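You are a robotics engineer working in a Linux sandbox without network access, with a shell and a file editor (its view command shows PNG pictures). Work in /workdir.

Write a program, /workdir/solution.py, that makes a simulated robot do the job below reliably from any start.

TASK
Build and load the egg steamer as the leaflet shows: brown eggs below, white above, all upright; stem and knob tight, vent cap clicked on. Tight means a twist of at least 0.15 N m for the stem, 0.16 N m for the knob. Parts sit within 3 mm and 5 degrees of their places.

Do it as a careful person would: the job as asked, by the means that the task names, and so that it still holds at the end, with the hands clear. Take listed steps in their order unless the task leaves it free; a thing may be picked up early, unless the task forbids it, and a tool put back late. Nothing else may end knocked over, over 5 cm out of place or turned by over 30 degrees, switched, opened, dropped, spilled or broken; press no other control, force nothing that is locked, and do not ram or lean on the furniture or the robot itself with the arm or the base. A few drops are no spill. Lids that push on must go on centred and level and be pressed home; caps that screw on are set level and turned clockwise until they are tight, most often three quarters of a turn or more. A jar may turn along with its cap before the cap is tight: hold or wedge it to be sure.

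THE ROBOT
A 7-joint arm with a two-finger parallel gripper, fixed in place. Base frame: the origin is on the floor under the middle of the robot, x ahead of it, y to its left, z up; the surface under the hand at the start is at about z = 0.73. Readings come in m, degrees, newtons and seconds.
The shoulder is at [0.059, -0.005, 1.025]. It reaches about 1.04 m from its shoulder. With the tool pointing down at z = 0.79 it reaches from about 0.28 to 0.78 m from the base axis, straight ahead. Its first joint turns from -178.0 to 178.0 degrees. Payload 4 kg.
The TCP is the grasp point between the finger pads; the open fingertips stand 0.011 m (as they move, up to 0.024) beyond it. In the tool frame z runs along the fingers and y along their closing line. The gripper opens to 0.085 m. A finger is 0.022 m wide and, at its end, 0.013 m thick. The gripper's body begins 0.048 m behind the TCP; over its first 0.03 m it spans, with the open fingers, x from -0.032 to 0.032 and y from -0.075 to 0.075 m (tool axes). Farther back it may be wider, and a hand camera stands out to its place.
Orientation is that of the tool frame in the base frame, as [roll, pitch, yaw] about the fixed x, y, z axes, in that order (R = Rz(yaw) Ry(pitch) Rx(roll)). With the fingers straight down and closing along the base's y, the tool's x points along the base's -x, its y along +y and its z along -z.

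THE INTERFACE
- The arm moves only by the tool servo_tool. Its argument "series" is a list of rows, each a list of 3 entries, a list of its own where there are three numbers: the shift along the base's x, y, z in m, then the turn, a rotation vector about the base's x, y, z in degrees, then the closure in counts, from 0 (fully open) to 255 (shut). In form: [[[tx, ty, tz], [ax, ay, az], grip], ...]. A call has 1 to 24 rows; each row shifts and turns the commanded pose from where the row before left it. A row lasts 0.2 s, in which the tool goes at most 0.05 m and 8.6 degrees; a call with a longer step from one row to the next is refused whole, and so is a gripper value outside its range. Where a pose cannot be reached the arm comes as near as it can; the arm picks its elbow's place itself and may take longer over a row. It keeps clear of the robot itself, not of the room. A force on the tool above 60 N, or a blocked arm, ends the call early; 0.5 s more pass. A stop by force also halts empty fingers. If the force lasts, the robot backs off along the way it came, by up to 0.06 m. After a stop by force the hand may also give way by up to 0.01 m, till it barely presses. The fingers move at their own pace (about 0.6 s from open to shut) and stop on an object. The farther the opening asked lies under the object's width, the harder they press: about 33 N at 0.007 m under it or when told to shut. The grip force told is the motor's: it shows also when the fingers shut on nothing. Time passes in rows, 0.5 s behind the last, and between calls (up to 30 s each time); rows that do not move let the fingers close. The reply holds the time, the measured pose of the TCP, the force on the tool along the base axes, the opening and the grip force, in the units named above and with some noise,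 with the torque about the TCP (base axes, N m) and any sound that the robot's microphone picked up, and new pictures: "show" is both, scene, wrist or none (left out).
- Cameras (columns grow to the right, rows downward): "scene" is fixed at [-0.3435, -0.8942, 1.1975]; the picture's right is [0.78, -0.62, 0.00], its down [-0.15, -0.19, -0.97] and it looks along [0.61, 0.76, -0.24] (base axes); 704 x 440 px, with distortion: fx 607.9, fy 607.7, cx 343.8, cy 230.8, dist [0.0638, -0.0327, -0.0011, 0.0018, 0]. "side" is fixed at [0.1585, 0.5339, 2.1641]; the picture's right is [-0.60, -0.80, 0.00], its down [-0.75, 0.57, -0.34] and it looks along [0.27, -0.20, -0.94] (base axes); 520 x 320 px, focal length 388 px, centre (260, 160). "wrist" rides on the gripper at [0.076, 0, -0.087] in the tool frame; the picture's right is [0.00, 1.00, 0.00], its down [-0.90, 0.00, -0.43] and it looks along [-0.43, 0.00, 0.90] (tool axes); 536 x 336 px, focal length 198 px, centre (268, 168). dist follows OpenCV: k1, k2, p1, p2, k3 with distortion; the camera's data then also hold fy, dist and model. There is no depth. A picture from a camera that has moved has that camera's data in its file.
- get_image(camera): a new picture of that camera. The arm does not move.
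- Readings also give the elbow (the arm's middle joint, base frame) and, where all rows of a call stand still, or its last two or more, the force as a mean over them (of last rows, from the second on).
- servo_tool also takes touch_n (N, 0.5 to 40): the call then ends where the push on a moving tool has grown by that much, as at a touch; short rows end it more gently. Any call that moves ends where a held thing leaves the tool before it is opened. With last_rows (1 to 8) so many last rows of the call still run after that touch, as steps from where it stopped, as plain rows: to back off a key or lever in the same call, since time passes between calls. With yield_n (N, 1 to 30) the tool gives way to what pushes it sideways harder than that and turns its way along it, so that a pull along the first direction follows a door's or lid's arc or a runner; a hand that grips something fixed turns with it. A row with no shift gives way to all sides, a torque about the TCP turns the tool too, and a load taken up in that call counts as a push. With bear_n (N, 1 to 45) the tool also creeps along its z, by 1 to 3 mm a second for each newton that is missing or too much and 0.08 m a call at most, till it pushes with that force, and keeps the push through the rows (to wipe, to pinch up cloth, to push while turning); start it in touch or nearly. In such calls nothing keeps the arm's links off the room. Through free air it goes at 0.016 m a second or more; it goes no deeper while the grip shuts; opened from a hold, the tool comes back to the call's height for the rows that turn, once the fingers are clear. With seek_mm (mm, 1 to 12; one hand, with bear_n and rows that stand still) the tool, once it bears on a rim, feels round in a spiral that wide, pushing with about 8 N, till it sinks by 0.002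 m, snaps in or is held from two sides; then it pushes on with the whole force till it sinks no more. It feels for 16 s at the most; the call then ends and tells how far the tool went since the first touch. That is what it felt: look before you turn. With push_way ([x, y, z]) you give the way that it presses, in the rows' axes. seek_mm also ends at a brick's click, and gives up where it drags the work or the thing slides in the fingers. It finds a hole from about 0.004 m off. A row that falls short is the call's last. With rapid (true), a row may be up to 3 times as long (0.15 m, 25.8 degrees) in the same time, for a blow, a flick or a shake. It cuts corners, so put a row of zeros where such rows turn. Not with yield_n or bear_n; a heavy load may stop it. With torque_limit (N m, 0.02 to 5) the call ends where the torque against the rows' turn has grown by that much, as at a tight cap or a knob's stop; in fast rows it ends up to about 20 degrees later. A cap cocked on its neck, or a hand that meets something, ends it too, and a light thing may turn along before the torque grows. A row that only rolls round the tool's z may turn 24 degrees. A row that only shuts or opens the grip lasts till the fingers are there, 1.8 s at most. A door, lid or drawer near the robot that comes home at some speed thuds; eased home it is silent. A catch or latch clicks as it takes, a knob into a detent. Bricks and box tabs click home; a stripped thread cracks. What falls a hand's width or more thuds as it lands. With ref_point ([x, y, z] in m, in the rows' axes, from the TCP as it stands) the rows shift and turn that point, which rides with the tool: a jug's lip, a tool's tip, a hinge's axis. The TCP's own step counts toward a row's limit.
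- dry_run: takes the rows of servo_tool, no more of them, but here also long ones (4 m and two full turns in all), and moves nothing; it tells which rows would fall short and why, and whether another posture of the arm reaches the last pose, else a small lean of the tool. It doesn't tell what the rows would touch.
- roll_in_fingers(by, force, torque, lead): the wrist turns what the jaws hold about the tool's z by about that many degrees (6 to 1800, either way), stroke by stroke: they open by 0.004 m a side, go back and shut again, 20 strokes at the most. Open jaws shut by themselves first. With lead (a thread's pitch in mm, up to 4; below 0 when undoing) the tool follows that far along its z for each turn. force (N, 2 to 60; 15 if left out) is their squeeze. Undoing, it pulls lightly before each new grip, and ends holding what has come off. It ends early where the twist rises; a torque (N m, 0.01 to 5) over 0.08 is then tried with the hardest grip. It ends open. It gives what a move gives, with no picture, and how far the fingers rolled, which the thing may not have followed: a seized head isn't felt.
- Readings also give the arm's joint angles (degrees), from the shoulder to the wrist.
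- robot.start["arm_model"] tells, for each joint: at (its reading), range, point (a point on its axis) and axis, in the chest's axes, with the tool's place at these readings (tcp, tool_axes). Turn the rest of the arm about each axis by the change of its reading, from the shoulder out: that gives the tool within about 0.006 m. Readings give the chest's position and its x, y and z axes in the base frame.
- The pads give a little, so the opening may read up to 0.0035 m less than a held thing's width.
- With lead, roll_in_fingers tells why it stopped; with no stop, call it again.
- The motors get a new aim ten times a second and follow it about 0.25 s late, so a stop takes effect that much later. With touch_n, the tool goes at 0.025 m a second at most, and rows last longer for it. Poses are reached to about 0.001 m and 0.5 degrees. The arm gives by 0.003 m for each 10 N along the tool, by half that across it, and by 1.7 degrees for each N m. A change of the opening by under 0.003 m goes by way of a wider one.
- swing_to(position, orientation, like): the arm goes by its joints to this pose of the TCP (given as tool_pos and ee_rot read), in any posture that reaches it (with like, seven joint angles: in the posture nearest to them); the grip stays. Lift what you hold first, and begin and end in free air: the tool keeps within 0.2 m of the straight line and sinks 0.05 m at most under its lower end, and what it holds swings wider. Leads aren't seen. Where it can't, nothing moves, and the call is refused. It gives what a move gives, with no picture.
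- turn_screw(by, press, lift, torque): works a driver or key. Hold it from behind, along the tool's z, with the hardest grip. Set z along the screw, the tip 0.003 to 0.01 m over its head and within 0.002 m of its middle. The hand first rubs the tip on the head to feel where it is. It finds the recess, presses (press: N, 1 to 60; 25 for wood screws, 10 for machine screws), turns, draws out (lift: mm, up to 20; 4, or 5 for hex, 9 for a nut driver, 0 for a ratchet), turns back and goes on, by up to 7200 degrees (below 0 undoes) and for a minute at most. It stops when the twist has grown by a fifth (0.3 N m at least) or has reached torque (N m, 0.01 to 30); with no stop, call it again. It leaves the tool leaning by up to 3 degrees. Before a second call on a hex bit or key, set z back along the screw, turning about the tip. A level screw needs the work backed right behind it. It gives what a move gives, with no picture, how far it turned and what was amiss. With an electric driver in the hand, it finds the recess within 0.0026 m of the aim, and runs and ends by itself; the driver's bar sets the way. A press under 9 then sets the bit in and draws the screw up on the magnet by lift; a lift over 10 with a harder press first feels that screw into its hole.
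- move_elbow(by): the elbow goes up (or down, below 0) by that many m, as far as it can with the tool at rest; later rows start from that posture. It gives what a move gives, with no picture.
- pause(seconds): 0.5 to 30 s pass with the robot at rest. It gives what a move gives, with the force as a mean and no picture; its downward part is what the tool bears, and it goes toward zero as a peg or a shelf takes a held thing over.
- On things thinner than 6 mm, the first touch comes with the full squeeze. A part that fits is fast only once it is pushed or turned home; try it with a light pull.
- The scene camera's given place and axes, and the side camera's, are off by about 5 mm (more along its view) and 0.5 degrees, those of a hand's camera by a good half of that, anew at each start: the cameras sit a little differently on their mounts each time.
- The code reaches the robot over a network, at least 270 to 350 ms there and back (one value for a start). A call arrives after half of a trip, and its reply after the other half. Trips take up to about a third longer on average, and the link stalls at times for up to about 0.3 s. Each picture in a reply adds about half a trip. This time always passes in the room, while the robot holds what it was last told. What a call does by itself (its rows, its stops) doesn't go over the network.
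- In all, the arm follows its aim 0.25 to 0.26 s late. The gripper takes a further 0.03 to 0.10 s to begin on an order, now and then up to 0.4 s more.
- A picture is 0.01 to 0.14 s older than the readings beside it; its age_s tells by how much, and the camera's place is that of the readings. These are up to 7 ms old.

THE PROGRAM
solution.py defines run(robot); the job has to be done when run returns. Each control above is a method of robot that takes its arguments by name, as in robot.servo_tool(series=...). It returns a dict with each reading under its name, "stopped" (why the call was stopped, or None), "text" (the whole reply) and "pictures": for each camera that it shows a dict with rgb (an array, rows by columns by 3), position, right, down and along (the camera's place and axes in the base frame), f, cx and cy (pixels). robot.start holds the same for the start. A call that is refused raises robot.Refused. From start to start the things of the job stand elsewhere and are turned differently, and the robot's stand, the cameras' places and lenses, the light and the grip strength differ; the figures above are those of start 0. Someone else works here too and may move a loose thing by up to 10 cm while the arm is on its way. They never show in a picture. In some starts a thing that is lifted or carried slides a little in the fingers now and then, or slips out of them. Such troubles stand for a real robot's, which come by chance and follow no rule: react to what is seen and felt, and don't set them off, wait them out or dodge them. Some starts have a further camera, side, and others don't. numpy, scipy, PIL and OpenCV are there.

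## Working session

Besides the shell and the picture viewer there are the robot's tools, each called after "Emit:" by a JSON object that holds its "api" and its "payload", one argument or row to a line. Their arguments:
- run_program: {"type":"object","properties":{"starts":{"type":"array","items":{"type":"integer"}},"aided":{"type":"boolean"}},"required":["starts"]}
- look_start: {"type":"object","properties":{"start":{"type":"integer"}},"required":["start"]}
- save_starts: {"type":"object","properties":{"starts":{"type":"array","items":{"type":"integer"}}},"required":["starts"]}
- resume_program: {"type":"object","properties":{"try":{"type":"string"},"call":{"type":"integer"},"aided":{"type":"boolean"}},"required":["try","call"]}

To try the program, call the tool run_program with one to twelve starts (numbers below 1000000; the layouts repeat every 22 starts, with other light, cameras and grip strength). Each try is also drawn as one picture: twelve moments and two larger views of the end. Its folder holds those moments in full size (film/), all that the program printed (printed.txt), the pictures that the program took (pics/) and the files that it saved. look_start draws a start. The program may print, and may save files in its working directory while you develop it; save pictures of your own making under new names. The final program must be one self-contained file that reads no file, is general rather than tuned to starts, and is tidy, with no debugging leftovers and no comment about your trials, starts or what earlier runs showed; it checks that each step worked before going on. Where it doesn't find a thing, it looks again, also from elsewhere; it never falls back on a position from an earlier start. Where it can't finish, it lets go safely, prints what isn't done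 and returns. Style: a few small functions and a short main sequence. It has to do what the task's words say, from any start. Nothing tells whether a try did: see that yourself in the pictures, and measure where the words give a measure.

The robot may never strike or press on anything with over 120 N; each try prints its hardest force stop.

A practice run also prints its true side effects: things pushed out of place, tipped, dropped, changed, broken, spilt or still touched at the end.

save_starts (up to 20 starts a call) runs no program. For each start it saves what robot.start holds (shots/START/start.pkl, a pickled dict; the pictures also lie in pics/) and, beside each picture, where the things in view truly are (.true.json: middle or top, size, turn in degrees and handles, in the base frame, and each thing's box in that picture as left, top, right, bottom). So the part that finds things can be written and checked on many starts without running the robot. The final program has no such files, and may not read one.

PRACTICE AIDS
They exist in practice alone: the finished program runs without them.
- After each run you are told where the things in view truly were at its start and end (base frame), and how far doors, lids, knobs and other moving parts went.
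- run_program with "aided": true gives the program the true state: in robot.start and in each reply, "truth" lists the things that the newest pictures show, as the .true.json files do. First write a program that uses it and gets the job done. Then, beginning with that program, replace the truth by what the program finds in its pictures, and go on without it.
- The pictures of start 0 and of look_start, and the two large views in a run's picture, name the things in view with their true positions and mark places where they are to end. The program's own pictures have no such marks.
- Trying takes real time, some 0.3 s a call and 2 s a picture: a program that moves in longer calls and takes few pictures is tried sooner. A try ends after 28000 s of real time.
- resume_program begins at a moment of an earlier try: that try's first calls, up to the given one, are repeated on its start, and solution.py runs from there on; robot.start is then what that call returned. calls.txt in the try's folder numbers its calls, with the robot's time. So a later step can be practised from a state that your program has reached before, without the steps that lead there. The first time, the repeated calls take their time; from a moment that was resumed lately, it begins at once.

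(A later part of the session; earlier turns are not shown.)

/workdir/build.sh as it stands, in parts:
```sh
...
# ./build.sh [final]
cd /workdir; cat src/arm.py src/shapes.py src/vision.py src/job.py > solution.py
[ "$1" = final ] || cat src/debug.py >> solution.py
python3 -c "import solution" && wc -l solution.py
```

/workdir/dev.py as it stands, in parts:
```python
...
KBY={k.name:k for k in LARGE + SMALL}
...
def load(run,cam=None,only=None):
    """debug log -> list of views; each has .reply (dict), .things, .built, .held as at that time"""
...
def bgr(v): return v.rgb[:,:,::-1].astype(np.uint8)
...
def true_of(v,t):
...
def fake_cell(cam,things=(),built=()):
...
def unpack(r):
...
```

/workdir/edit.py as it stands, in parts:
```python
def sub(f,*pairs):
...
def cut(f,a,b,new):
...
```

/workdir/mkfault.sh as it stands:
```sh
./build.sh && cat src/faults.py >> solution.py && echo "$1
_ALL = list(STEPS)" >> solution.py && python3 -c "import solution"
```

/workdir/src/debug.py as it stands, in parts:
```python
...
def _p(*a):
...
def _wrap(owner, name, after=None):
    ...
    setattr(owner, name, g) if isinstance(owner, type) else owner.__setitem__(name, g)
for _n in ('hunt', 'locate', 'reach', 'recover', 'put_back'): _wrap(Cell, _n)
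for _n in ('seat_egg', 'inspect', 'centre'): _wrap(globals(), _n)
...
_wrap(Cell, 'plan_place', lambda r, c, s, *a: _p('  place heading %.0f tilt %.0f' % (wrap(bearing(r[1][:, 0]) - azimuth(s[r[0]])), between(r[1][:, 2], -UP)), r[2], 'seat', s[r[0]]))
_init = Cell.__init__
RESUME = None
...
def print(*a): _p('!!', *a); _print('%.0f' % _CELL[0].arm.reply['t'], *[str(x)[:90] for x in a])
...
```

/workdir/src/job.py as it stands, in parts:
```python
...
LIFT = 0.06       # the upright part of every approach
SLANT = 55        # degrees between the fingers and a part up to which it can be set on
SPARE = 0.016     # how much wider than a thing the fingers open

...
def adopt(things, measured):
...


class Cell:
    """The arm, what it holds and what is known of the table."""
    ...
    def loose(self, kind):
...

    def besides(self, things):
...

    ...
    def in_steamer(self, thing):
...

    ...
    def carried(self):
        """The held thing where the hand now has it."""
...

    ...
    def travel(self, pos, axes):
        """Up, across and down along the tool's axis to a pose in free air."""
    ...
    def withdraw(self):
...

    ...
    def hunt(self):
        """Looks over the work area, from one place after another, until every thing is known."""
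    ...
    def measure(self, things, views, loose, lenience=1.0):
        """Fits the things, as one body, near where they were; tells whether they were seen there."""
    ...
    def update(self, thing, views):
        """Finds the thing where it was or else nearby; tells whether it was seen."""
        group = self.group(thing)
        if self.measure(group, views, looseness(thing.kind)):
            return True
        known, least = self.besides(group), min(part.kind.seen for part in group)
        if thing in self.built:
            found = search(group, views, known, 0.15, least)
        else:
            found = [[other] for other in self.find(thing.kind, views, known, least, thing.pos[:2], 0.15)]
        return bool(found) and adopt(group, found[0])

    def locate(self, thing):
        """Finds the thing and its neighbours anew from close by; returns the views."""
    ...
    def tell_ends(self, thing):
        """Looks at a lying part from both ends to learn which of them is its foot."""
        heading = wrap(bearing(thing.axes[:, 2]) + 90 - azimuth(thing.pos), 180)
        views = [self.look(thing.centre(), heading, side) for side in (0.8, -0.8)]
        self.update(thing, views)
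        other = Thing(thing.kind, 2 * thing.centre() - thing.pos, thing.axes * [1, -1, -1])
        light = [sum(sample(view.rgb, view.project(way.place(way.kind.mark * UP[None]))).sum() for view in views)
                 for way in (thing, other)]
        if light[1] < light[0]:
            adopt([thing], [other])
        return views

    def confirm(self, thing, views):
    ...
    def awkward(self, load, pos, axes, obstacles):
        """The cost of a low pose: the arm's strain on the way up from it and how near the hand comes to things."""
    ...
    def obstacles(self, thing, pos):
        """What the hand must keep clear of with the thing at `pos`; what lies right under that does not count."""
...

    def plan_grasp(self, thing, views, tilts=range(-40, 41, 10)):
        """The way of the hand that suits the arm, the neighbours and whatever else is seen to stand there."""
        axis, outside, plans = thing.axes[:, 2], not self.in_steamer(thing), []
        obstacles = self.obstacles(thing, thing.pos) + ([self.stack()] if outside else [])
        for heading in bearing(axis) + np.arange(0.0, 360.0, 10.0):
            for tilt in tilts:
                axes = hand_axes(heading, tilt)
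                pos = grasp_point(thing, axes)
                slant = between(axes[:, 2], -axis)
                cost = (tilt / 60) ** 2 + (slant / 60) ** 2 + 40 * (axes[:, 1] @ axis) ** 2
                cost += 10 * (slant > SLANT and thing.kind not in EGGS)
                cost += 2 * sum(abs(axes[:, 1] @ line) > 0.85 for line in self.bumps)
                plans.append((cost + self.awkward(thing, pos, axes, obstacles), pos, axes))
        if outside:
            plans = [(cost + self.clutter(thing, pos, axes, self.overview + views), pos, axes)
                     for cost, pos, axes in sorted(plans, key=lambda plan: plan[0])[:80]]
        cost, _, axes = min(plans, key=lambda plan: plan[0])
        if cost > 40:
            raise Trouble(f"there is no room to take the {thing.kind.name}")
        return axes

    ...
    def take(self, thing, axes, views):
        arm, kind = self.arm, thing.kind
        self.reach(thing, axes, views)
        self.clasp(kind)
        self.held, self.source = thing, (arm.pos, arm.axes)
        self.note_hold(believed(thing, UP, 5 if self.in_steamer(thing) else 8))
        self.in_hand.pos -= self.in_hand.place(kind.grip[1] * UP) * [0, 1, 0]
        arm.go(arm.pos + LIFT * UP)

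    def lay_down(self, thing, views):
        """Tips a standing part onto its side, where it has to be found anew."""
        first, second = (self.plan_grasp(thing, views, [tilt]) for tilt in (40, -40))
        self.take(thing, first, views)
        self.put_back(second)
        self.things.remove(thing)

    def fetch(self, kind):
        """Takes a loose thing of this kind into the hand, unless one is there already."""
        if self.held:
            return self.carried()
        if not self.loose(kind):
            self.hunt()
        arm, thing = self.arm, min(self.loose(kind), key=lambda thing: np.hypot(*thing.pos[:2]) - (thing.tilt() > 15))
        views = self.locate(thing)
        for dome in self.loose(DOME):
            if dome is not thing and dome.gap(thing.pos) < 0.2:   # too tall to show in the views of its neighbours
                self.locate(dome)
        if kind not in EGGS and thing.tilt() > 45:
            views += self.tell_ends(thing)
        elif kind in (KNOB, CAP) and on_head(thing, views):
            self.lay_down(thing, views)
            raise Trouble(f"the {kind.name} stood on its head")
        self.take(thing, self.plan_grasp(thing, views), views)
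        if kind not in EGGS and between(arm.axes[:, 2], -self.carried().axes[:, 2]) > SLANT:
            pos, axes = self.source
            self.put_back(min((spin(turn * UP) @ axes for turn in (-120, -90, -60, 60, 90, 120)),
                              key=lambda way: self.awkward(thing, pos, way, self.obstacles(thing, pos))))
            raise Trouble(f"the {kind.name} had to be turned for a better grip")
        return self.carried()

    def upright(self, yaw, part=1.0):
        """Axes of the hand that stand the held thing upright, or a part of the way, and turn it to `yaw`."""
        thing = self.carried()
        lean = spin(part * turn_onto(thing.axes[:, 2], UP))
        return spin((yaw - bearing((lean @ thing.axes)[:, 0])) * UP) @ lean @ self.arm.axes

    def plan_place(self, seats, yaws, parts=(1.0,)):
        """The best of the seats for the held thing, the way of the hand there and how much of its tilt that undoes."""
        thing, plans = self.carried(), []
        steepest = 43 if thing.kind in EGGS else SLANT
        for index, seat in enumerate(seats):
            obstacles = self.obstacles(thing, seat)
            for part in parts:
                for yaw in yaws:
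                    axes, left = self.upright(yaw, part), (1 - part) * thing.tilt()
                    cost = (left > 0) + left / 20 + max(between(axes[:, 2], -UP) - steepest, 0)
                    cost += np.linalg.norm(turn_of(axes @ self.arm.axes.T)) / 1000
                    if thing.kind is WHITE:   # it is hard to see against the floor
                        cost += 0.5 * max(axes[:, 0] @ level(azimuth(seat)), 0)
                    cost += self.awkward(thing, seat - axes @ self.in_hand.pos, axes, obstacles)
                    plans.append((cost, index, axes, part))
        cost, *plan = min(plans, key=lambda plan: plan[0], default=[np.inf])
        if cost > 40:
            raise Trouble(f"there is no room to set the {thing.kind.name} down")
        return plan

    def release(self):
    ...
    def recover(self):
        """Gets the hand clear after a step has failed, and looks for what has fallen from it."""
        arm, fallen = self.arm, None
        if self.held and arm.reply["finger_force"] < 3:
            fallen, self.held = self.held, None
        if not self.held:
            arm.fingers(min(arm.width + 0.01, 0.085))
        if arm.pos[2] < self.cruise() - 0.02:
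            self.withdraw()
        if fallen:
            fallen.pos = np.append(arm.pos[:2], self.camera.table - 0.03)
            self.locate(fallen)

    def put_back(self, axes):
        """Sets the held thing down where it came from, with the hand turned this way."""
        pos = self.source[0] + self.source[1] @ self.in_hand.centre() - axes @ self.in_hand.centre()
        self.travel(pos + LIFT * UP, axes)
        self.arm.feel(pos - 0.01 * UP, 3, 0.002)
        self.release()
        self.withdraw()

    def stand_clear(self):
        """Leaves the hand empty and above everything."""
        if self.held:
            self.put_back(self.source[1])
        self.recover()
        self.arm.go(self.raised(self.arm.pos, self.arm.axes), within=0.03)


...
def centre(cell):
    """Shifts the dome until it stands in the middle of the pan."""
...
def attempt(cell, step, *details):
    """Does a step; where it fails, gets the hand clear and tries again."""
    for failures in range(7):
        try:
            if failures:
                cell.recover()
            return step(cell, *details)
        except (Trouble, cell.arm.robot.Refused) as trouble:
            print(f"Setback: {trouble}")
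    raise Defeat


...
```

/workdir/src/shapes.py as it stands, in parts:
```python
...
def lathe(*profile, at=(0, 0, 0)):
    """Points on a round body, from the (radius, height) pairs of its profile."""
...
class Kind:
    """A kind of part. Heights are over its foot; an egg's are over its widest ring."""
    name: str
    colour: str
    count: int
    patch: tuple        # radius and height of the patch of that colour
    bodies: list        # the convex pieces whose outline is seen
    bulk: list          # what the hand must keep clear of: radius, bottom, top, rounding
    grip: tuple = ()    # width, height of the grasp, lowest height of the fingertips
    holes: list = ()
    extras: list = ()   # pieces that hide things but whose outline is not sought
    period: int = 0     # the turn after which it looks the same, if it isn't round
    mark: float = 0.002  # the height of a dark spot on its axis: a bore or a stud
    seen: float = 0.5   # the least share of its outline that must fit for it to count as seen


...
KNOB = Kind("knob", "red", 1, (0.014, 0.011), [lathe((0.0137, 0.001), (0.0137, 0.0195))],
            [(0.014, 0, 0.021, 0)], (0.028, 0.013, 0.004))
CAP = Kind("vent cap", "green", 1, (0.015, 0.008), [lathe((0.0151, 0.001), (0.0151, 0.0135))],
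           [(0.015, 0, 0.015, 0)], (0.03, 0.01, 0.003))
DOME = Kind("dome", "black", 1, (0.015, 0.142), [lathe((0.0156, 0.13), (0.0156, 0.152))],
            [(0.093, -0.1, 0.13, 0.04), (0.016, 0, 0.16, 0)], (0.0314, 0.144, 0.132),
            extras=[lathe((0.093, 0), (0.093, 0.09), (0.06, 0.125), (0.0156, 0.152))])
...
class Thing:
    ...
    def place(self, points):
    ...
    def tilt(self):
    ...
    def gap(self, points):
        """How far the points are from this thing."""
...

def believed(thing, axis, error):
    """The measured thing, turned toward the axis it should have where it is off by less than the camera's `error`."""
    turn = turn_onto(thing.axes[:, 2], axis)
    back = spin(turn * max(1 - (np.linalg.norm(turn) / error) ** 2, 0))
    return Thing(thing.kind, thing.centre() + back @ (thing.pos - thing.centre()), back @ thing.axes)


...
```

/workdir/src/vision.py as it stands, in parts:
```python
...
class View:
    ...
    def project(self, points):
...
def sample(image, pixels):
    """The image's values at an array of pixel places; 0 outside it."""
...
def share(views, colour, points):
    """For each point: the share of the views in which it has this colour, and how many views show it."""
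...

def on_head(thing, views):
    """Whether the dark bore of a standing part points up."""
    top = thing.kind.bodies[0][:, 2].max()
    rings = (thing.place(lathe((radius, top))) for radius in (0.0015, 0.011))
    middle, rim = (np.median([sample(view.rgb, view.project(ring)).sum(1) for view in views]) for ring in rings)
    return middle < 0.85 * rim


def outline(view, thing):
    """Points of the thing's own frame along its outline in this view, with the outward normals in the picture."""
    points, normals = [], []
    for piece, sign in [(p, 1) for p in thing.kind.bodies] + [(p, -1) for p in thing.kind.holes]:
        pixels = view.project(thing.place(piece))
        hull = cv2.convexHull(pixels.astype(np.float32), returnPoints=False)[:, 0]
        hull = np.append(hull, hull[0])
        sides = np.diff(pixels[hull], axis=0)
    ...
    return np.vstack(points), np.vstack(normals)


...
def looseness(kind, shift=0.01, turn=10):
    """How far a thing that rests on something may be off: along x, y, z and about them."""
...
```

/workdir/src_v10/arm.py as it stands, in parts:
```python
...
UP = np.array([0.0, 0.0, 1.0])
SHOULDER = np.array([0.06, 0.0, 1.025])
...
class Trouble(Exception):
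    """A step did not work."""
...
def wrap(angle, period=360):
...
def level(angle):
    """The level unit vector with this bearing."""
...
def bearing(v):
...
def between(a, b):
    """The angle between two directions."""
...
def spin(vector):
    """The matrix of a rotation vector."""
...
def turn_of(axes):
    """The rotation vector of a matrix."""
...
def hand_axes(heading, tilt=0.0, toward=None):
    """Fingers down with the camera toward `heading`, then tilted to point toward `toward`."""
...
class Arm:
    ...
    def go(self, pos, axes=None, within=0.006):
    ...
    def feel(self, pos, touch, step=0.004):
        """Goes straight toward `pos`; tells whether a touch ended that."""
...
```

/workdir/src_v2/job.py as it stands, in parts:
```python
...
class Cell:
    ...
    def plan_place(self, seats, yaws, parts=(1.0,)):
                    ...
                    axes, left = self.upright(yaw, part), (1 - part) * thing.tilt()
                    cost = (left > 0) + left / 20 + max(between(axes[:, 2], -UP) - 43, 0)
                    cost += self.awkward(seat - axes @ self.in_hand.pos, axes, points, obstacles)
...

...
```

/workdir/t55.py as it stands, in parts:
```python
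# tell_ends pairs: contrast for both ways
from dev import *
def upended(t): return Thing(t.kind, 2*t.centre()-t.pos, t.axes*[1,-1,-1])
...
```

View /workdir/v/a.png

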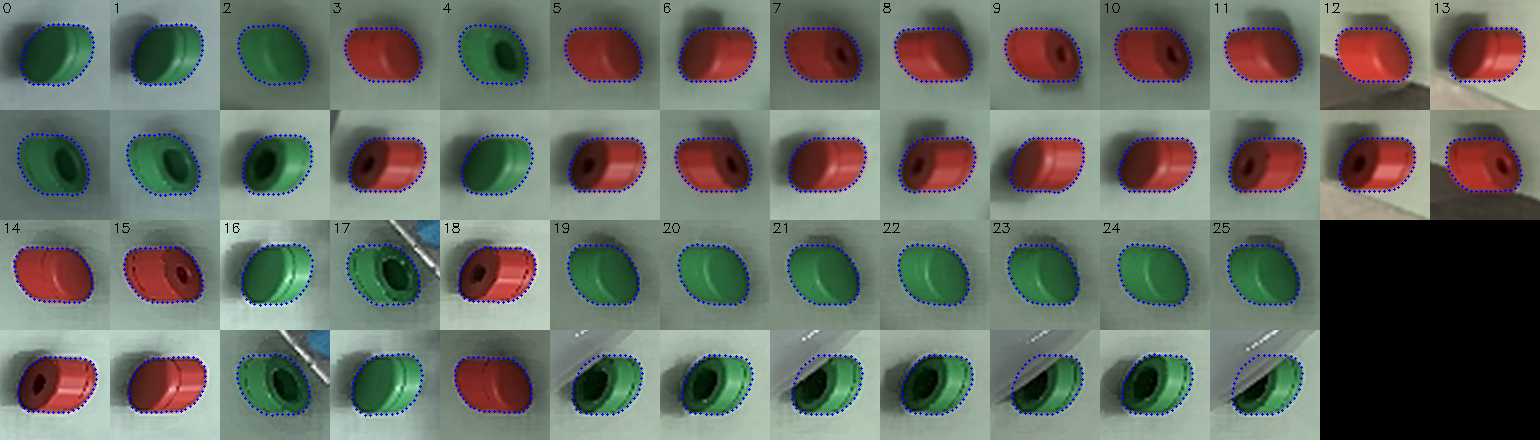

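```bash
cd /workdir && cat > e_tmp.py <<'EOF'
from edit import sub,cut
cut('src/vision.py','def on_head(thing, views):','def outline(view, thing):','''def glint(thing, views):
    """The brightness of the thing's mark over that of its surroundings, in the view where that is least."""
    rings = [thing.place(lathe((radius, thing.kind.mark))) for radius in (0.0015, 0.011)]
    light = np.array([[np.median(sample(view.rgb, view.project(ring)).sum(1)) + 1 for view in views] for ring in rings])
    return (light[0] / light[1]).min()


def on_head(thing, views):
    """Whether a part that seems to stand has its bore at the top."""
    return thing.kind in (KNOB, CAP) and thing.tilt() < 45 and glint(upended(thing), views) < 0.7


'''.replace('glint','contrast'))
sub('src/shapes.py',
('''    mark: float = 0.002  #''','''    mark: float = 0.001  #'''),
('''def believed(thing, axis, error):''','''def upended(thing):
    """The thing with its ends swapped."""
    return Thing(thing.kind, 2 * thing.centre() - thing.pos, thing.axes * [1, -1, -1])


def believed(thing, axis, error):'''))
sub('src/job.py',
('''SLANT = 55        # degrees between the fingers and a part up to which it can be set on
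''','''SLANT = 55        # how far the hand may tilt to set a part down
'''),
('''        if self.measure(group, views, looseness(thing.kind)):
            return True
''','''        stubby = thing.kind in (KNOB, CAP) and thing not in self.built   # much the same standing as lying
        if self.measure(group, views, looseness(thing.kind), 1.3 if stubby else 1.0):
            return True
'''),
('''        other = Thing(thing.kind, 2 * thing.centre() - thing.pos, thing.axes * [1, -1, -1])
        light = [sum(sample(view.rgb, view.project(way.place(way.kind.mark * UP[None]))).sum() for view in views)
                 for way in (thing, other)]
        if light[1] < light[0]:
            adopt([thing], [other])
        return views
''','''        adopt([thing], [min(thing, upended(thing), key=lambda way: contrast(way, views))])
        return views

    def find_fallen(self, thing, spot):
        """Finds a thing near this spot, with no notion of how it lies."""
        thing.pos = np.append(spot[:2], self.camera.table - 0.03)
        return self.locate(thing)

    def clearing(self, thing):
        """The spot within easy reach that has the most bare table round it, the thing itself apart."""
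        self.hunt()
        spots = np.append(SHOULDER[:2], self.camera.table) + np.vstack(
            [radius * level(np.arange(-120.0, 120.0, 3.0)) for radius in np.arange(0.4, 0.65, 0.03)])
        around = spots[:, None] + lathe(*[(radius, 0) for radius in np.arange(0.02, 0.2, 0.02)])
        part, seen = share(self.overview, "flat", around)
        bare = (part * seen > 0.9) | (thing.gap(around) < 0.01)
        bare &= np.all([other.gap(around + 0.01 * UP) > 0.01 for other in self.besides([thing])], 0)
        return spots[np.argmin((~bare / np.linalg.norm(around - spots[:, None], axis=2) ** 2).sum(1))]
'''))
cut('src/job.py','    def lay_down(self, thing, views):','    def upright(self, yaw, part=1.0):','''    def fetch(self, kind):
        """Takes a loose thing of this kind into the hand, unless one is there already."""
        if self.held:
            return self.carried()
        if not self.loose(kind):
            self.hunt()
        thing = min(self.loose(kind), key=lambda thing: np.hypot(*thing.pos[:2]) - (thing.tilt() > 15))
        views = self.locate(thing)
        for dome in self.loose(DOME):
            if dome is not thing and dome.gap(thing.pos) < 0.2:   # too tall to show in the views of its neighbours
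                self.locate(dome)
        if kind not in EGGS and (thing.tilt() > 45 or on_head(thing, views)):
            views = self.stand_up(thing)
        self.take(thing, self.plan_grasp(thing, views), views)
        return self.carried()

    def stand_up(self, thing):
        """Brings a fallen part to a clear spot and there, by quarter turns, onto its foot; returns views of it."""
        spot, views = self.clearing(thing), self.locate(thing)
        for tilts in [(-10, 0, 10)] + [(-40, 40)] * 5:
            overturned = on_head(thing, views)
            if thing.tilt() > 45:
                views += self.tell_ends(thing)
            elif not overturned:
                return views
            self.take(thing, self.plan_grasp(thing, views, tilts), views)
            if overturned:
                self.in_hand = upended(self.in_hand)
            self.put_down(spot, self.plan_tip(spot))
            views = self.find_fallen(thing, spot)
        raise Trouble(f"the {thing.kind.name} does not stay on its foot")

    def plan_tip(self, spot):
        """The way of the hand that rests the held part here as near upright as can be, and ready for the next turn."""
        arm, thing = self.arm, self.carried()
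        leans = [spin(angle * arm.axes[:, 1]) for angle in range(-100, 101)]
        leans = [lean for lean in leans if between(lean @ arm.axes[:, 2], -UP) < SLANT]
        tilts = between(np.array(leans) @ thing.axes[:, 2], UP)
        best, plans = np.argmin(tilts + 10 * abs(wrap(tilts, 90))), []
        for yaw in range(0, 360, 15):
            turn = spin(yaw * UP) @ leans[best]
            ways = [turn @ arm.axes] + [hand_axes(bearing(-turn @ thing.axes[:, 2]), 40)] * (45 < tilts[best] < 135)
            cost = sum(self.awkward(thing, spot + 0.025 * UP, way, self.obstacles(thing, spot)) for way in ways)
            plans.append((cost + np.linalg.norm(turn_of(turn)) / 1000, ways[0]))
        return min(plans, key=lambda plan: plan[0])[1]

'''.replace("* (45 < tilts[best] < 135)","* int(45 < tilts[best] < 135)"))
cut('src/job.py','    def put_back(self, axes):','    def stand_clear(self):','''    def put_down(self, spot, axes):
        """Lowers the held thing over this spot until it rests, and lets go."""
        pos = spot - axes @ self.in_hand.centre()
        self.travel(pos + (LIFT + 0.015) * UP, axes)
        self.arm.feel(pos - 0.01 * UP, 3, 0.002)
        self.release()
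        self.withdraw()

''')
sub('src/job.py',
('''            self.put_back(self.source[1])
''','''            self.put_down(*self.source)
'''),
('''        self.held, self.source = thing, (arm.pos, arm.axes)
''','''        self.held, self.source = thing, (thing.centre(), arm.axes)
'''),
('''            fallen.pos = np.append(arm.pos[:2], self.camera.table - 0.03)
            self.locate(fallen)
''','''            self.find_fallen(fallen, arm.pos)
'''),
('''        steepest = 43 if thing.kind in EGGS else SLANT
''',''),
('''max(between(axes[:, 2], -UP) - steepest, 0)''','''max(between(axes[:, 2], -UP) - 43, 0)'''),
('''                cost += 10 * (slant > SLANT and thing.kind not in EGGS)
''','''                cost += 10 * (slant > SLANT and thing.kind not in EGGS)
'''),
('''    for failures in range(7):''','''    for failures in range(6):'''),
)
sub('src/debug.py',("'recover', 'put_back')","'recover', 'put_down', 'stand_up')"),
("_init = Cell.__init__","_wrap(Cell, 'clearing', lambda r, *a: _p('  clearing', r))\n_wrap(globals(), 'contrast', lambda r, *a: _p('  contrast %.2f' % r))\n_init = Cell.__init__"))
EOF
python3 e_tmp.py && ./build.sh && cat > t56.py <<'EOF'
from dev import *
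out={}
def recs(d): return [r for f in sorted(glob.glob(d+'/log*.pkl')) for r in pickle.load(open(f,'rb'))]
ims=[]
for d in sorted(glob.glob('runs/03[12679]_*')+glob.glob('runs/040_*')):
    R=recs(d)
    for i in range(2,len(R)):
        if R[i]['tag']=='reach' and not R[i]['in_hand']:
            P=np.array(R[i]['pose']['tool_pos']);T=[Thing(KBY[t[0]],t[1],t[2]) for t in R[i]['things']]
            t=min(T,key=lambda t:np.linalg.norm((t.pos-P)[:2]))
            if t.kind in(KNOB,CAP) and t.pos[2]<.74 and t.tilt()<45:
                j=i-2 if (d[5:8]<'039' or t.kind is CAP and d[5:8]=='040' or R[i-3]['tag']!='locate' or R[i-4]['tag']!='locate' or R[i-5]['tag']!='locate') else i-4
                vs=[unpack(r) for r in R[j:j+2]]
                out.setdefault((t.kind.name,true_of(unpack(R[i]),t)['tilt']//45*45),[]).append(contrast(upended(t),vs))
        if d[5:8]=='040' and R[i]['tag']=='hunt' and R[i-1]['tag']!='hunt' and R[i]['t']>600 and len(ims)<12 and R[i]['t']-out.get(d,0)>500:
            out[d]=R[i]['t']
            vs=[unpack(r) for r in R[i:i+5]];v=unpack(R[i+5]);c=fake_cell(v.camera,v.things,v.built);c.overview=vs;c.hunt=lambda:0
            t=[t for t in v.things if t.kind in(KNOB,CAP) and t.kind.name not in [u[0] for u in R[i]['things']]][0]
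            t0=time.time();s=c.clearing(t);print(d,t.kind.name,s,'%.1fs'%(time.time()-t0))
            w=min(vs,key=lambda w:np.linalg.norm(w.project(s)-w.centre));im=bgr(w).copy()
            for p in w.project(lathe((.001,0),(.1,0),(.18,0),at=s)): cv2.circle(im,tuple(p.astype(int)),1,(0,0,255),-1)
            ims.append(im)
for k,v in out.items():
    if type(k) is tuple: print(k,len(v),np.sort(v)[:6].round(2),np.max(v).round(2))
while len(ims)%3: ims.append(ims[0]*0)
cv2.imwrite('v/a.png',np.vstack([np.hstack(ims[i:i+3]) for i in range(0,len(ims),3)]))
EOF
python3 t56.py
```

```text
1355 solution.py
runs/040_start1 knob [0.6991 0.0335 0.7294] 0.4s
runs/040_start14 knob [ 0.6302 -0.2906  0.7306] 0.8s
runs/040_start24 knob [0.6687 0.1978 0.7298] 0.5s
runs/040_start5 knob [0.6302 0.2906 0.7301] 0.5s
runs/040_start5 vent cap [ 0.6575 -0.2294  0.7301] 0.4s
Traceback (most recent call last):
  File "/workdir/t56.py", line 18, in <module>
    t=[t for t in v.things if t.kind in(KNOB,CAP) and t.kind.name not in [u[0] for u in R[i]['things']]][0]
      ~~~~~~~~~~~~~~~~~~~~~~~~~~~~~~~~~~~~~~~~~~~~~~~~~~~~~~~~~~~~~~~~~~~~~~~~~~~~~~~~~~~~~~~~~~~~~~~~~~^^^
IndexError: list index out of range
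```

View /workdir/v/a.png

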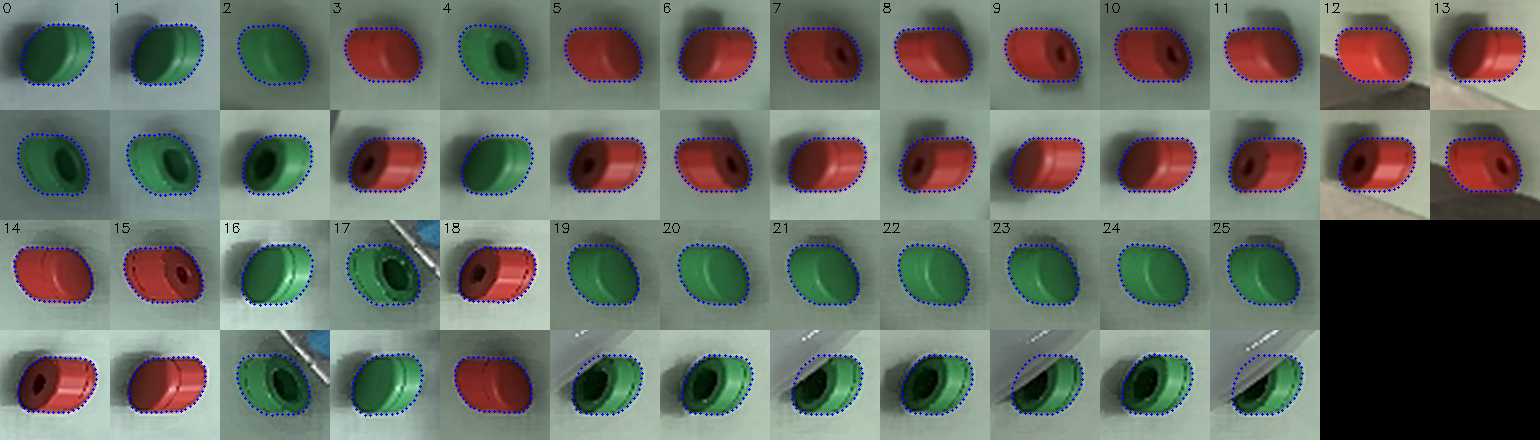

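```bash
cd /workdir && sed -i 's/            t=\[t for t in v.things if t.kind in(KNOB,CAP) and t.kind.name not in \[u\[0\] for u in R\[i\]\[.things.\]\]\]\[0\]/            t=[t for t in v.things if t.kind is (CAP if len(v.built)>12 else KNOB)][0]/' t56.py && python3 t56.py
```

```text
runs/040_start1 knob [0.6991 0.0335 0.7294] 0.3s
runs/040_start14 knob [ 0.6302 -0.2906  0.7306] 0.3s
runs/040_start24 knob [0.6687 0.1978 0.7298] 0.3s
runs/040_start5 knob [0.6302 0.2906 0.7301] 0.6s
runs/040_start5 vent cap [ 0.6575 -0.2294  0.7301] 0.6sTraceback (most recent call last):
  File "/workdir/t56.py", line 18, in <module>
    t=[t for t in v.things if t.kind is (CAP if len(v.built)>12 else KNOB)][0]
      ~~~~~~~~~~~~~~~~~~~~~~~~~~~~~~~~~~~~~~~~~~~~~~~~~~~~~~~~~~~~~~~~~~~~~^^^
IndexError: list index out of range
```

View /workdir/v/a.png

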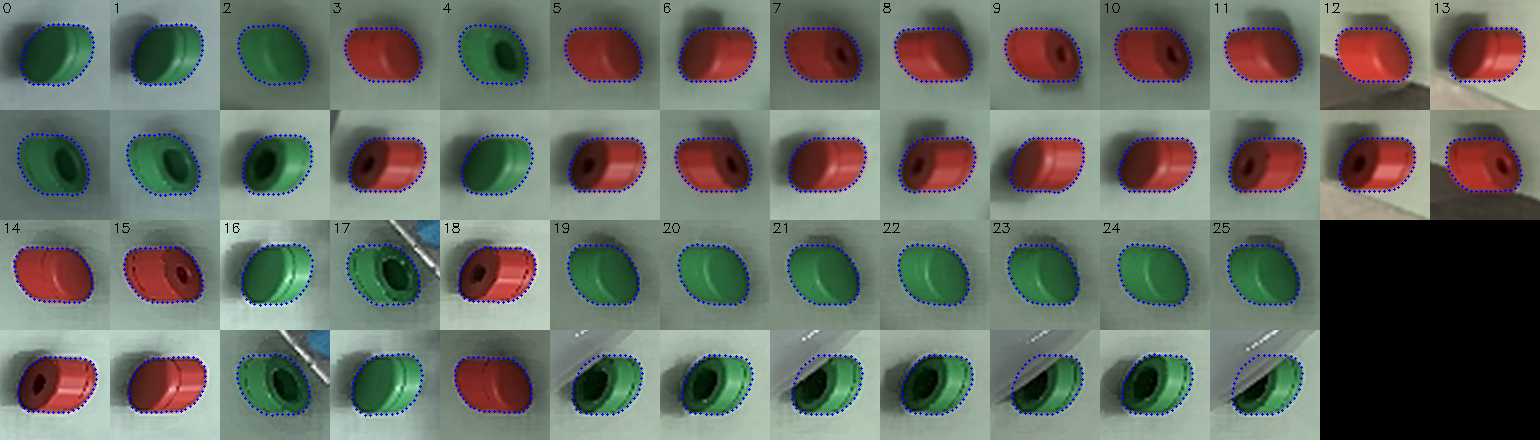

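```bash
cd /workdir && sed -i "s/and R\[i\]\['t'\]>600 and/and R[i]['t']>600 and R[i+5]['tag']!='hunt' and/" t56.py && python3 t56.py && ls -la v/a.png
```

```text
runs/040_start1 knob [0.6991 0.0335 0.7294] 0.5s
runs/040_start14 knob [ 0.6302 -0.2906  0.7306] 0.4s
runs/040_start24 knob [0.6687 0.1978 0.7298] 0.4s
runs/040_start5 knob [0.6302 0.2906 0.7301] 0.3s
runs/040_start5 vent cap [ 0.6575 -0.2294  0.7301] 0.3s
('knob', 0) 59 [0.97 0.97 0.97 0.97 0.98 0.98] 1.04
('vent cap', 0) 58 [0.91 0.96 0.96 0.97 0.97 0.98] 1.02
('vent cap', 180) 5 [0.45 0.47 0.47 0.5  0.54] 0.54
('knob', 90) 7 [1.09 1.09 1.1  1.1  1.11 1.12] 1.12
('knob', 180) 3 [0.11 0.11 0.17] 0.17
-rw-r--r-- 1 agent agent 1287448 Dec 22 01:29 v/a.png
```

View /workdir/v/a.png

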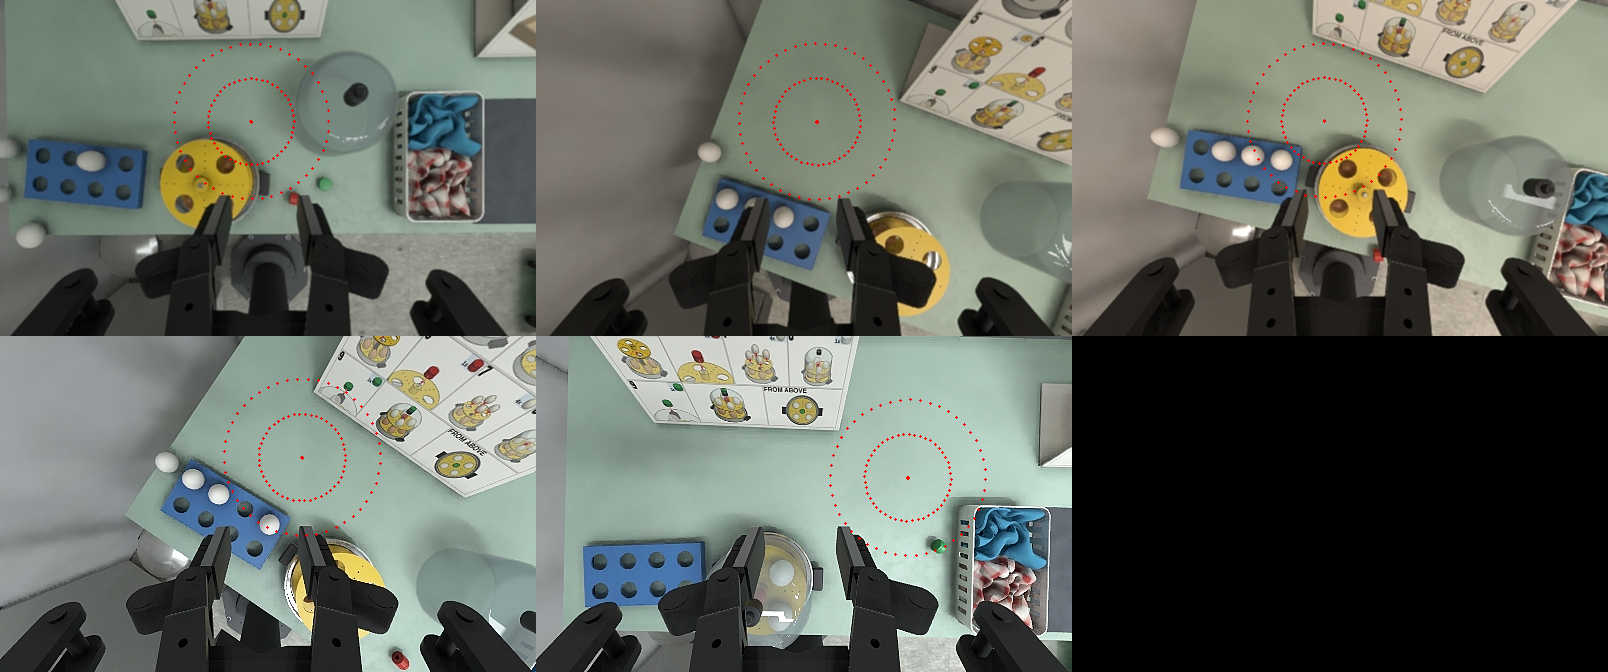

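```bash
cd /workdir && cat > e_tmp.py <<'EOF'
from edit import sub,cut
sub('src/job.py',
('np.arange(0.4, 0.65, 0.03)','np.arange(0.4, 0.71, 0.03)'),
('''    def plan_grasp(self, thing, views, tilts=range(-40, 41, 10)):''','''    def plan_grasp(self, thing, views, steepest=40, overturned=False):'''),
('''        axis, outside, plans = thing.axes[:, 2], not self.in_steamer(thing), []
''','''        axis, outside, plans = thing.axes[:, 2] * (-1 if overturned else 1), not self.in_steamer(thing), []
'''),
('''            for tilt in tilts:''','''            for tilt in range(-steepest, steepest + 1, 10):'''),
('''        for tilts in [(-10, 0, 10)] + [(-40, 40)] * 5:''','''        for steepest in [10] + [40] * 6:'''),
('''self.plan_grasp(thing, views, tilts), views)''','''self.plan_grasp(thing, views, steepest, overturned), views)'''),
)
cut('src/job.py','        leans = [lean for lean in leans if','    def upright(self','''        leans = [lean for lean in leans if -0.65 < lean[2] @ arm.axes[:, 0] < 0.8 and lean[2] @ arm.axes[:, 2] < 0]
        tilts = between(np.array(leans) @ thing.axes[:, 2], UP)
        best, obstacles, plans = np.argmin(tilts + 5 * abs(wrap(tilts, 90))), self.obstacles(thing, spot), []
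        for yaw in range(0, 360, 15):
            turn = spin(yaw * UP) @ leans[best]
            now, then = (self.awkward(thing, spot + 0.025 * UP, axes, obstacles)
                         for axes in (turn @ arm.axes, hand_axes(bearing(-turn @ thing.axes[:, 2]), 40)))
            plans.append((now + min(then, 5) * (45 < tilts[best] < 135), turn @ arm.axes))
        cost, axes = min(plans, key=lambda plan: plan[0])
        if cost > 40:
            raise Trouble(f"there is no room to turn the {thing.kind.name}")
        return axes

''')
sub('src/job.py',
('''        if self.held:
            return self.carried()
        if not self.loose(kind):''','''        if self.held:
            return self.carried()
        if not self.loose(kind):'''))
EOF
python3 e_tmp.py && sed -n '/def fetch/,/def upright/p' src/job.py
```

```text
    def fetch(self, kind):
        """Takes a loose thing of this kind into the hand, unless one is there already."""
        if self.held:
            return self.carried()
        if not self.loose(kind):
            self.hunt()
        thing = min(self.loose(kind), key=lambda thing: np.hypot(*thing.pos[:2]) - (thing.tilt() > 15))
        views = self.locate(thing)
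        for dome in self.loose(DOME):
            if dome is not thing and dome.gap(thing.pos) < 0.2:   # too tall to show in the views of its neighbours
                self.locate(dome)
        if kind not in EGGS and (thing.tilt() > 45 or on_head(thing, views)):
            views = self.stand_up(thing)
        self.take(thing, self.plan_grasp(thing, views), views)
        return self.carried()

    def stand_up(self, thing):
        """Brings a fallen part to a clear spot and there, by quarter turns, onto its foot; returns views of it."""
        spot, views = self.clearing(thing), self.locate(thing)
        for steepest in [10] + [40] * 6:
            overturned = on_head(thing, views)
            if thing.tilt() > 45:
                views += self.tell_ends(thing)
            elif not overturned:
                return views
            self.take(thing, self.plan_grasp(thing, views, steepest, overturned), views)
            if overturned:
                self.in_hand = upended(self.in_hand)
            self.put_down(spot, self.plan_tip(spot))
            views = self.find_fallen(thing, spot)
        raise Trouble(f"the {thing.kind.name} does not stay on its foot")

    def plan_tip(self, spot):
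        """The way of the hand that rests the held part here as near upright as can be, and ready for the next turn."""
        arm, thing = self.arm, self.carried()
        leans = [spin(angle * arm.axes[:, 1]) for angle in range(-100, 101)]
        leans = [lean for lean in leans if -0.65 < lean[2] @ arm.axes[:, 0] < 0.8 and lean[2] @ arm.axes[:, 2] < 0]
        tilts = between(np.array(leans) @ thing.axes[:, 2], UP)
        best, obstacles, plans = np.argmin(tilts + 5 * abs(wrap(tilts, 90))), self.obstacles(thing, spot), []
        for yaw in range(0, 360, 15):
            turn = spin(yaw * UP) @ leans[best]
            now, then = (self.awkward(thing, spot + 0.025 * UP, axes, obstacles)
                         for axes in (turn @ arm.axes, hand_axes(bearing(-turn @ thing.axes[:, 2]), 40)))
            plans.append((now + min(then, 5) * (45 < tilts[best] < 135), turn @ arm.axes))
        cost, axes = min(plans, key=lambda plan: plan[0])
        if cost > 40:
            raise Trouble(f"there is no room to turn the {thing.kind.name}")
        return axes

    def upright(self, yaw, part=1.0):
```

```bash
cd /workdir && python3 - <<'EOF'
from edit import sub
sub('src/job.py',('''SLANT = 55        # how far the hand may tilt to set a part down
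''','''SLANT = 55        # degrees between the fingers and a part up to which it can be stood on its foot
'''))
EOF
cat > src/faults.py <<'EOF'


def _lay(cell, kind):
    thing = cell.loose(kind)[0]; home = np.append(thing.pos[:2], cell.camera.table); spot = cell.clearing(thing)
    views = cell.locate(thing)
    if thing.tilt() > 45: return
    cell.take(thing, cell.plan_grasp(thing, views), views); cell.put_down(spot, cell.plan_tip(spot)); views = cell.find_fallen(thing, spot)
    cell.take(thing, cell.plan_grasp(thing, views, 40, True), views)
    cell.in_hand = upended(cell.in_hand); axes = cell.plan_tip(spot); cell.in_hand = upended(cell.in_hand)
    cell.put_down(spot, axes); cell.find_fallen(thing, spot)
def _head(cell, kind):
    thing = cell.loose(kind)[0]; home = np.append(thing.pos[:2], cell.camera.table)
    G = globals(); oh, co = on_head, contrast
    G['on_head'] = lambda t, v: t.tilt() < 45 and co(upended(t), v) > 0.7
    G['contrast'] = lambda t, v: -co(t, v)
    try:
        views = cell.stand_up(thing)
    finally:
        G['on_head'], G['contrast'] = oh, co
    cell.take(thing, cell.plan_grasp(thing, views, 0), views); cell.put_down(home, cell.plan_tip(home)); cell.find_fallen(thing, home)
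_HOME = {}
def _note(cell):
    for t in cell.things: _HOME[t.kind] = t.pos.copy()
def _right(cell, kind):
    thing = cell.fetch(kind); home = _HOME[kind]; cell.put_down(home, cell.plan_tip(home)); cell.find_fallen(thing, home)
EOF
bash mkfault.sh 'STEPS[2:] = [("n", _note), ("f", _head, CAP), ("r", _right, CAP), ("f", _lay, STEM), ("r", _right, STEM), ("f", _lay, KNOB), ("r", _right, KNOB)]'
```

```text
1358 solution.py
```

Emit:
{"api": "run_program", "payload": {
  "starts": [1,5,14],
  "aided": true
}}

```text
start 1: the program ran to its end; ended at 2984 s after 1418 calls; force stops 0; side effects: none; picture: runs/041_start1/film.png
truly, at the start (base frame, m): steamer pan middle [0.563, 0.116, 0.757], turned -94.0 degrees; egg rack middle [0.816, 0.478, 0.741], turned -30.0 degrees; egg rack middle [0.786, 0.233, 0.741], turned -92.0 degrees; large egg middle [0.471, 0.588, 0.758], turned -90.0 degrees; large egg middle [0.46, 0.45, 0.758], turned -179.0 degrees; large egg middle [0.548, 0.385, 0.765], turned -96.0 degrees; large egg middle [0.541, 0.322, 0.765], turned -96.0 degrees; large egg middle [0.539, 0.606, 0.758], turned 113.0 degrees; large egg middle [0.641, 0.582, 0.758], turned 0.0 degrees; large egg middle [0.611, 0.378, 0.765], turned -96.0 degrees; large egg middle [0.444, 0.53, 0.751], turned 79.0 degrees; steamer dome middle [0.71, -0.146, 0.81], turned -7.0 degrees; stem middle [0.738, 0.008, 0.769], turned -150.0 degrees; knob middle [0.524, -0.058, 0.74], turned -152.0 degrees; vent cap middle [0.555, -0.133, 0.737], turned -52.0 degrees
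truly, at the end (base frame, m): steamer pan middle [0.563, 0.116, 0.757], turned -94.0 degrees; egg rack middle [0.816, 0.478, 0.741], turned -30.0 degrees; egg rack middle [0.562, 0.116, 0.761], turned -3.0 degrees; large egg middle [0.471, 0.588, 0.758], turned -90.0 degrees; large egg middle [0.46, 0.45, 0.758], turned -179.0 degrees; large egg middle [0.548, 0.385, 0.765], turned -96.0 degrees; large egg middle [0.541, 0.322, 0.765], turned -96.0 degrees; large egg middle [0.539, 0.606, 0.758], turned 113.0 degrees; large egg middle [0.641, 0.582, 0.758], turned 0.0 degrees; large egg middle [0.611, 0.378, 0.765], turned -96.0 degrees; large egg middle [0.444, 0.53, 0.751], turned 79.0 degrees; steamer dome middle [0.71, -0.146, 0.81], turned -7.0 degrees; stem middle [0.738, 0.008, 0.769], turned -150.0 degrees; knob middle [0.524, -0.058, 0.74], turned -152.0 degrees; vent cap middle [0.728, 0.213, 0.745], turned 93.0 degrees; leaflet middle [0.985, 0.085, 0.863], turned -90.0 degrees
677 Setback: the vent cap does not stay on its foot
1133 Setback: the vent cap does not stay on its foot
1586 Setback: the vent cap does not stay on its foot
2043 Setback: the vent cap does not stay on its foot
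2529 Setback: the vent cap does not stay on its foot
2981 Setback: the vent cap does not stay on its foot
2981 Not done: f, r, f, r, f, r
wall 3218

start 5: the program ran to its end; ended at 1935 s after 944 calls; force stops 0; side effects: none; picture: runs/041_start5/film.png
truly, at the start (base frame, m): steamer pan middle [0.431, 0.089, 0.757], turned -91.0 degrees; egg rack middle [0.622, 0.424, 0.741], turned 68.0 degrees; egg rack middle [0.652, 0.203, 0.741], turned -91.0 degrees; large egg middle [0.386, 0.456, 0.765], turned -87.0 degrees; large egg middle [0.39, 0.393, 0.765], turned -87.0 degrees; large egg middle [0.393, 0.33, 0.765], turned -87.0 degrees; large egg middle [0.31, 0.302, 0.758], turned -137.0 degrees; large egg middle [0.45, 0.459, 0.765], turned -87.0 degrees; large egg middle [0.453, 0.396, 0.765], turned -87.0 degrees; large egg middle [0.449, 0.53, 0.758], turned -2.0 degrees; large egg middle [0.46, 0.27, 0.765], turned -87.0 degrees; steamer dome middle [0.583, -0.168, 0.81], turned 90.0 degrees; stem middle [0.367, -0.258, 0.769], turned 80.0 degrees; knob middle [0.372, -0.14, 0.74], turned -3.0 degrees; vent cap middle [0.504, -0.296, 0.737], turned 31.0 degrees; egg holder middle [0.423, 0.363, 0.74], turned -87.0 degrees
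truly, at the end (base frame, m): steamer pan middle [0.431, 0.088, 0.757], turned -91.0 degrees; egg rack middle [0.622, 0.424, 0.741], turned 68.0 degrees; egg rack middle [0.431, 0.088, 0.761], turned -99.0 degrees; large egg middle [0.386, 0.456, 0.765], turned -87.0 degrees; large egg middle [0.39, 0.393, 0.765], turned -87.0 degrees; large egg middle [0.393, 0.33, 0.765], turned -87.0 degrees; large egg middle [0.31, 0.302, 0.758], turned -137.0 degrees; large egg middle [0.45, 0.459, 0.765], turned -87.0 degrees; large egg middle [0.453, 0.396, 0.765], turned -87.0 degrees; large egg middle [0.449, 0.53, 0.758], turned -2.0 degrees; large egg middle [0.46, 0.27, 0.765], turned -87.0 degrees; steamer dome middle [0.583, -0.168, 0.81], turned 90.0 degrees; stem middle [0.369, -0.261, 0.769], turned -130.0 degrees; knob middle [0.374, -0.141, 0.74], turned -138.0 degrees; vent cap middle [0.507, -0.296, 0.737], turned 38.0 degrees; red checked towel middle [0.412, -0.425, 0.75]
311 Setback: the arm was stopped (stopped in row 10: the held thing left the tool; the command
1473 Setback: the knob has left the fingers
1540 Setback: the knob has left the fingers
wall 2075

start 14: the program ran to its end; ended at 2107 s after 1005 calls; force stops 0; side effects: none; picture: runs/041_start14/film.png
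truly, at the start (base frame, m): steamer pan middle [0.294, -0.311, 0.757], turned -139.0 degrees; egg rack middle [0.766, -0.275, 0.741], turned 69.0 degrees; egg rack middle [0.515, -0.352, 0.741], turned -135.0 degrees; large egg middle [0.601, -0.136, 0.758], turned 30.0 degrees; large egg middle [0.542, 0.069, 0.758], turned -102.0 degrees; large egg middle [0.422, -0.092, 0.765], turned -132.0 degrees; large egg middle [0.401, -0.469, 0.758], turned 7.0 degrees; large egg middle [0.554, -0.042, 0.765], turned -132.0 degrees; large egg middle [0.511, -0.088, 0.765], turned -132.0 degrees; large egg middle [0.662, -0.045, 0.758], turned 143.0 degrees; large egg middle [0.469, -0.135, 0.765], turned 37.0 degrees; steamer dome middle [0.236, -0.627, 0.81], turned -148.0 degrees; stem middle [-0.01, -0.557, 0.769], turned -115.0 degrees; knob middle [0.108, -0.48, 0.74], turned -70.0 degrees; vent cap middle [-0.008, -0.488, 0.737], turned -93.0 degrees; egg holder middle [0.466, -0.09, 0.74], turned -132.0 degrees
truly, at the end (base frame, m): steamer pan middle [0.294, -0.311, 0.757], turned -139.0 degrees; egg rack middle [0.766, -0.275, 0.741], turned 69.0 degrees; egg rack middle [0.295, -0.311, 0.761], turned -138.0 degrees; large egg middle [0.601, -0.136, 0.758], turned 30.0 degrees; large egg middle [0.542, 0.069, 0.758], turned -102.0 degrees; large egg middle [0.422, -0.092, 0.765], turned -132.0 degrees; large egg middle [0.401, -0.469, 0.758], turned 7.0 degrees; large egg middle [0.554, -0.042, 0.765], turned -132.0 degrees; large egg middle [0.511, -0.088, 0.765], turned -132.0 degrees; large egg middle [0.662, -0.045, 0.758], turned 143.0 degrees; large egg middle [0.469, -0.135, 0.765], turned 37.0 degrees; steamer dome middle [0.236, -0.627, 0.81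], turned -148.0 degrees; stem middle [-0.009, -0.558, 0.769], turned 29.0 degrees; knob middle [0.108, -0.481, 0.74], turned 12.0 degrees; vent cap middle [-0.008, -0.489, 0.737], turned 11.0 degrees; red checked towel middle [-0.079, -0.661, 0.75]
131 Setback: the fingers did not get the rack
658 Setback: the arm was stopped (stopped in row 3: the held thing left the tool; the commande
1700 Setback: the arm was stopped (stopped in row 8: the held thing left the tool; the commande
wall 2285
```

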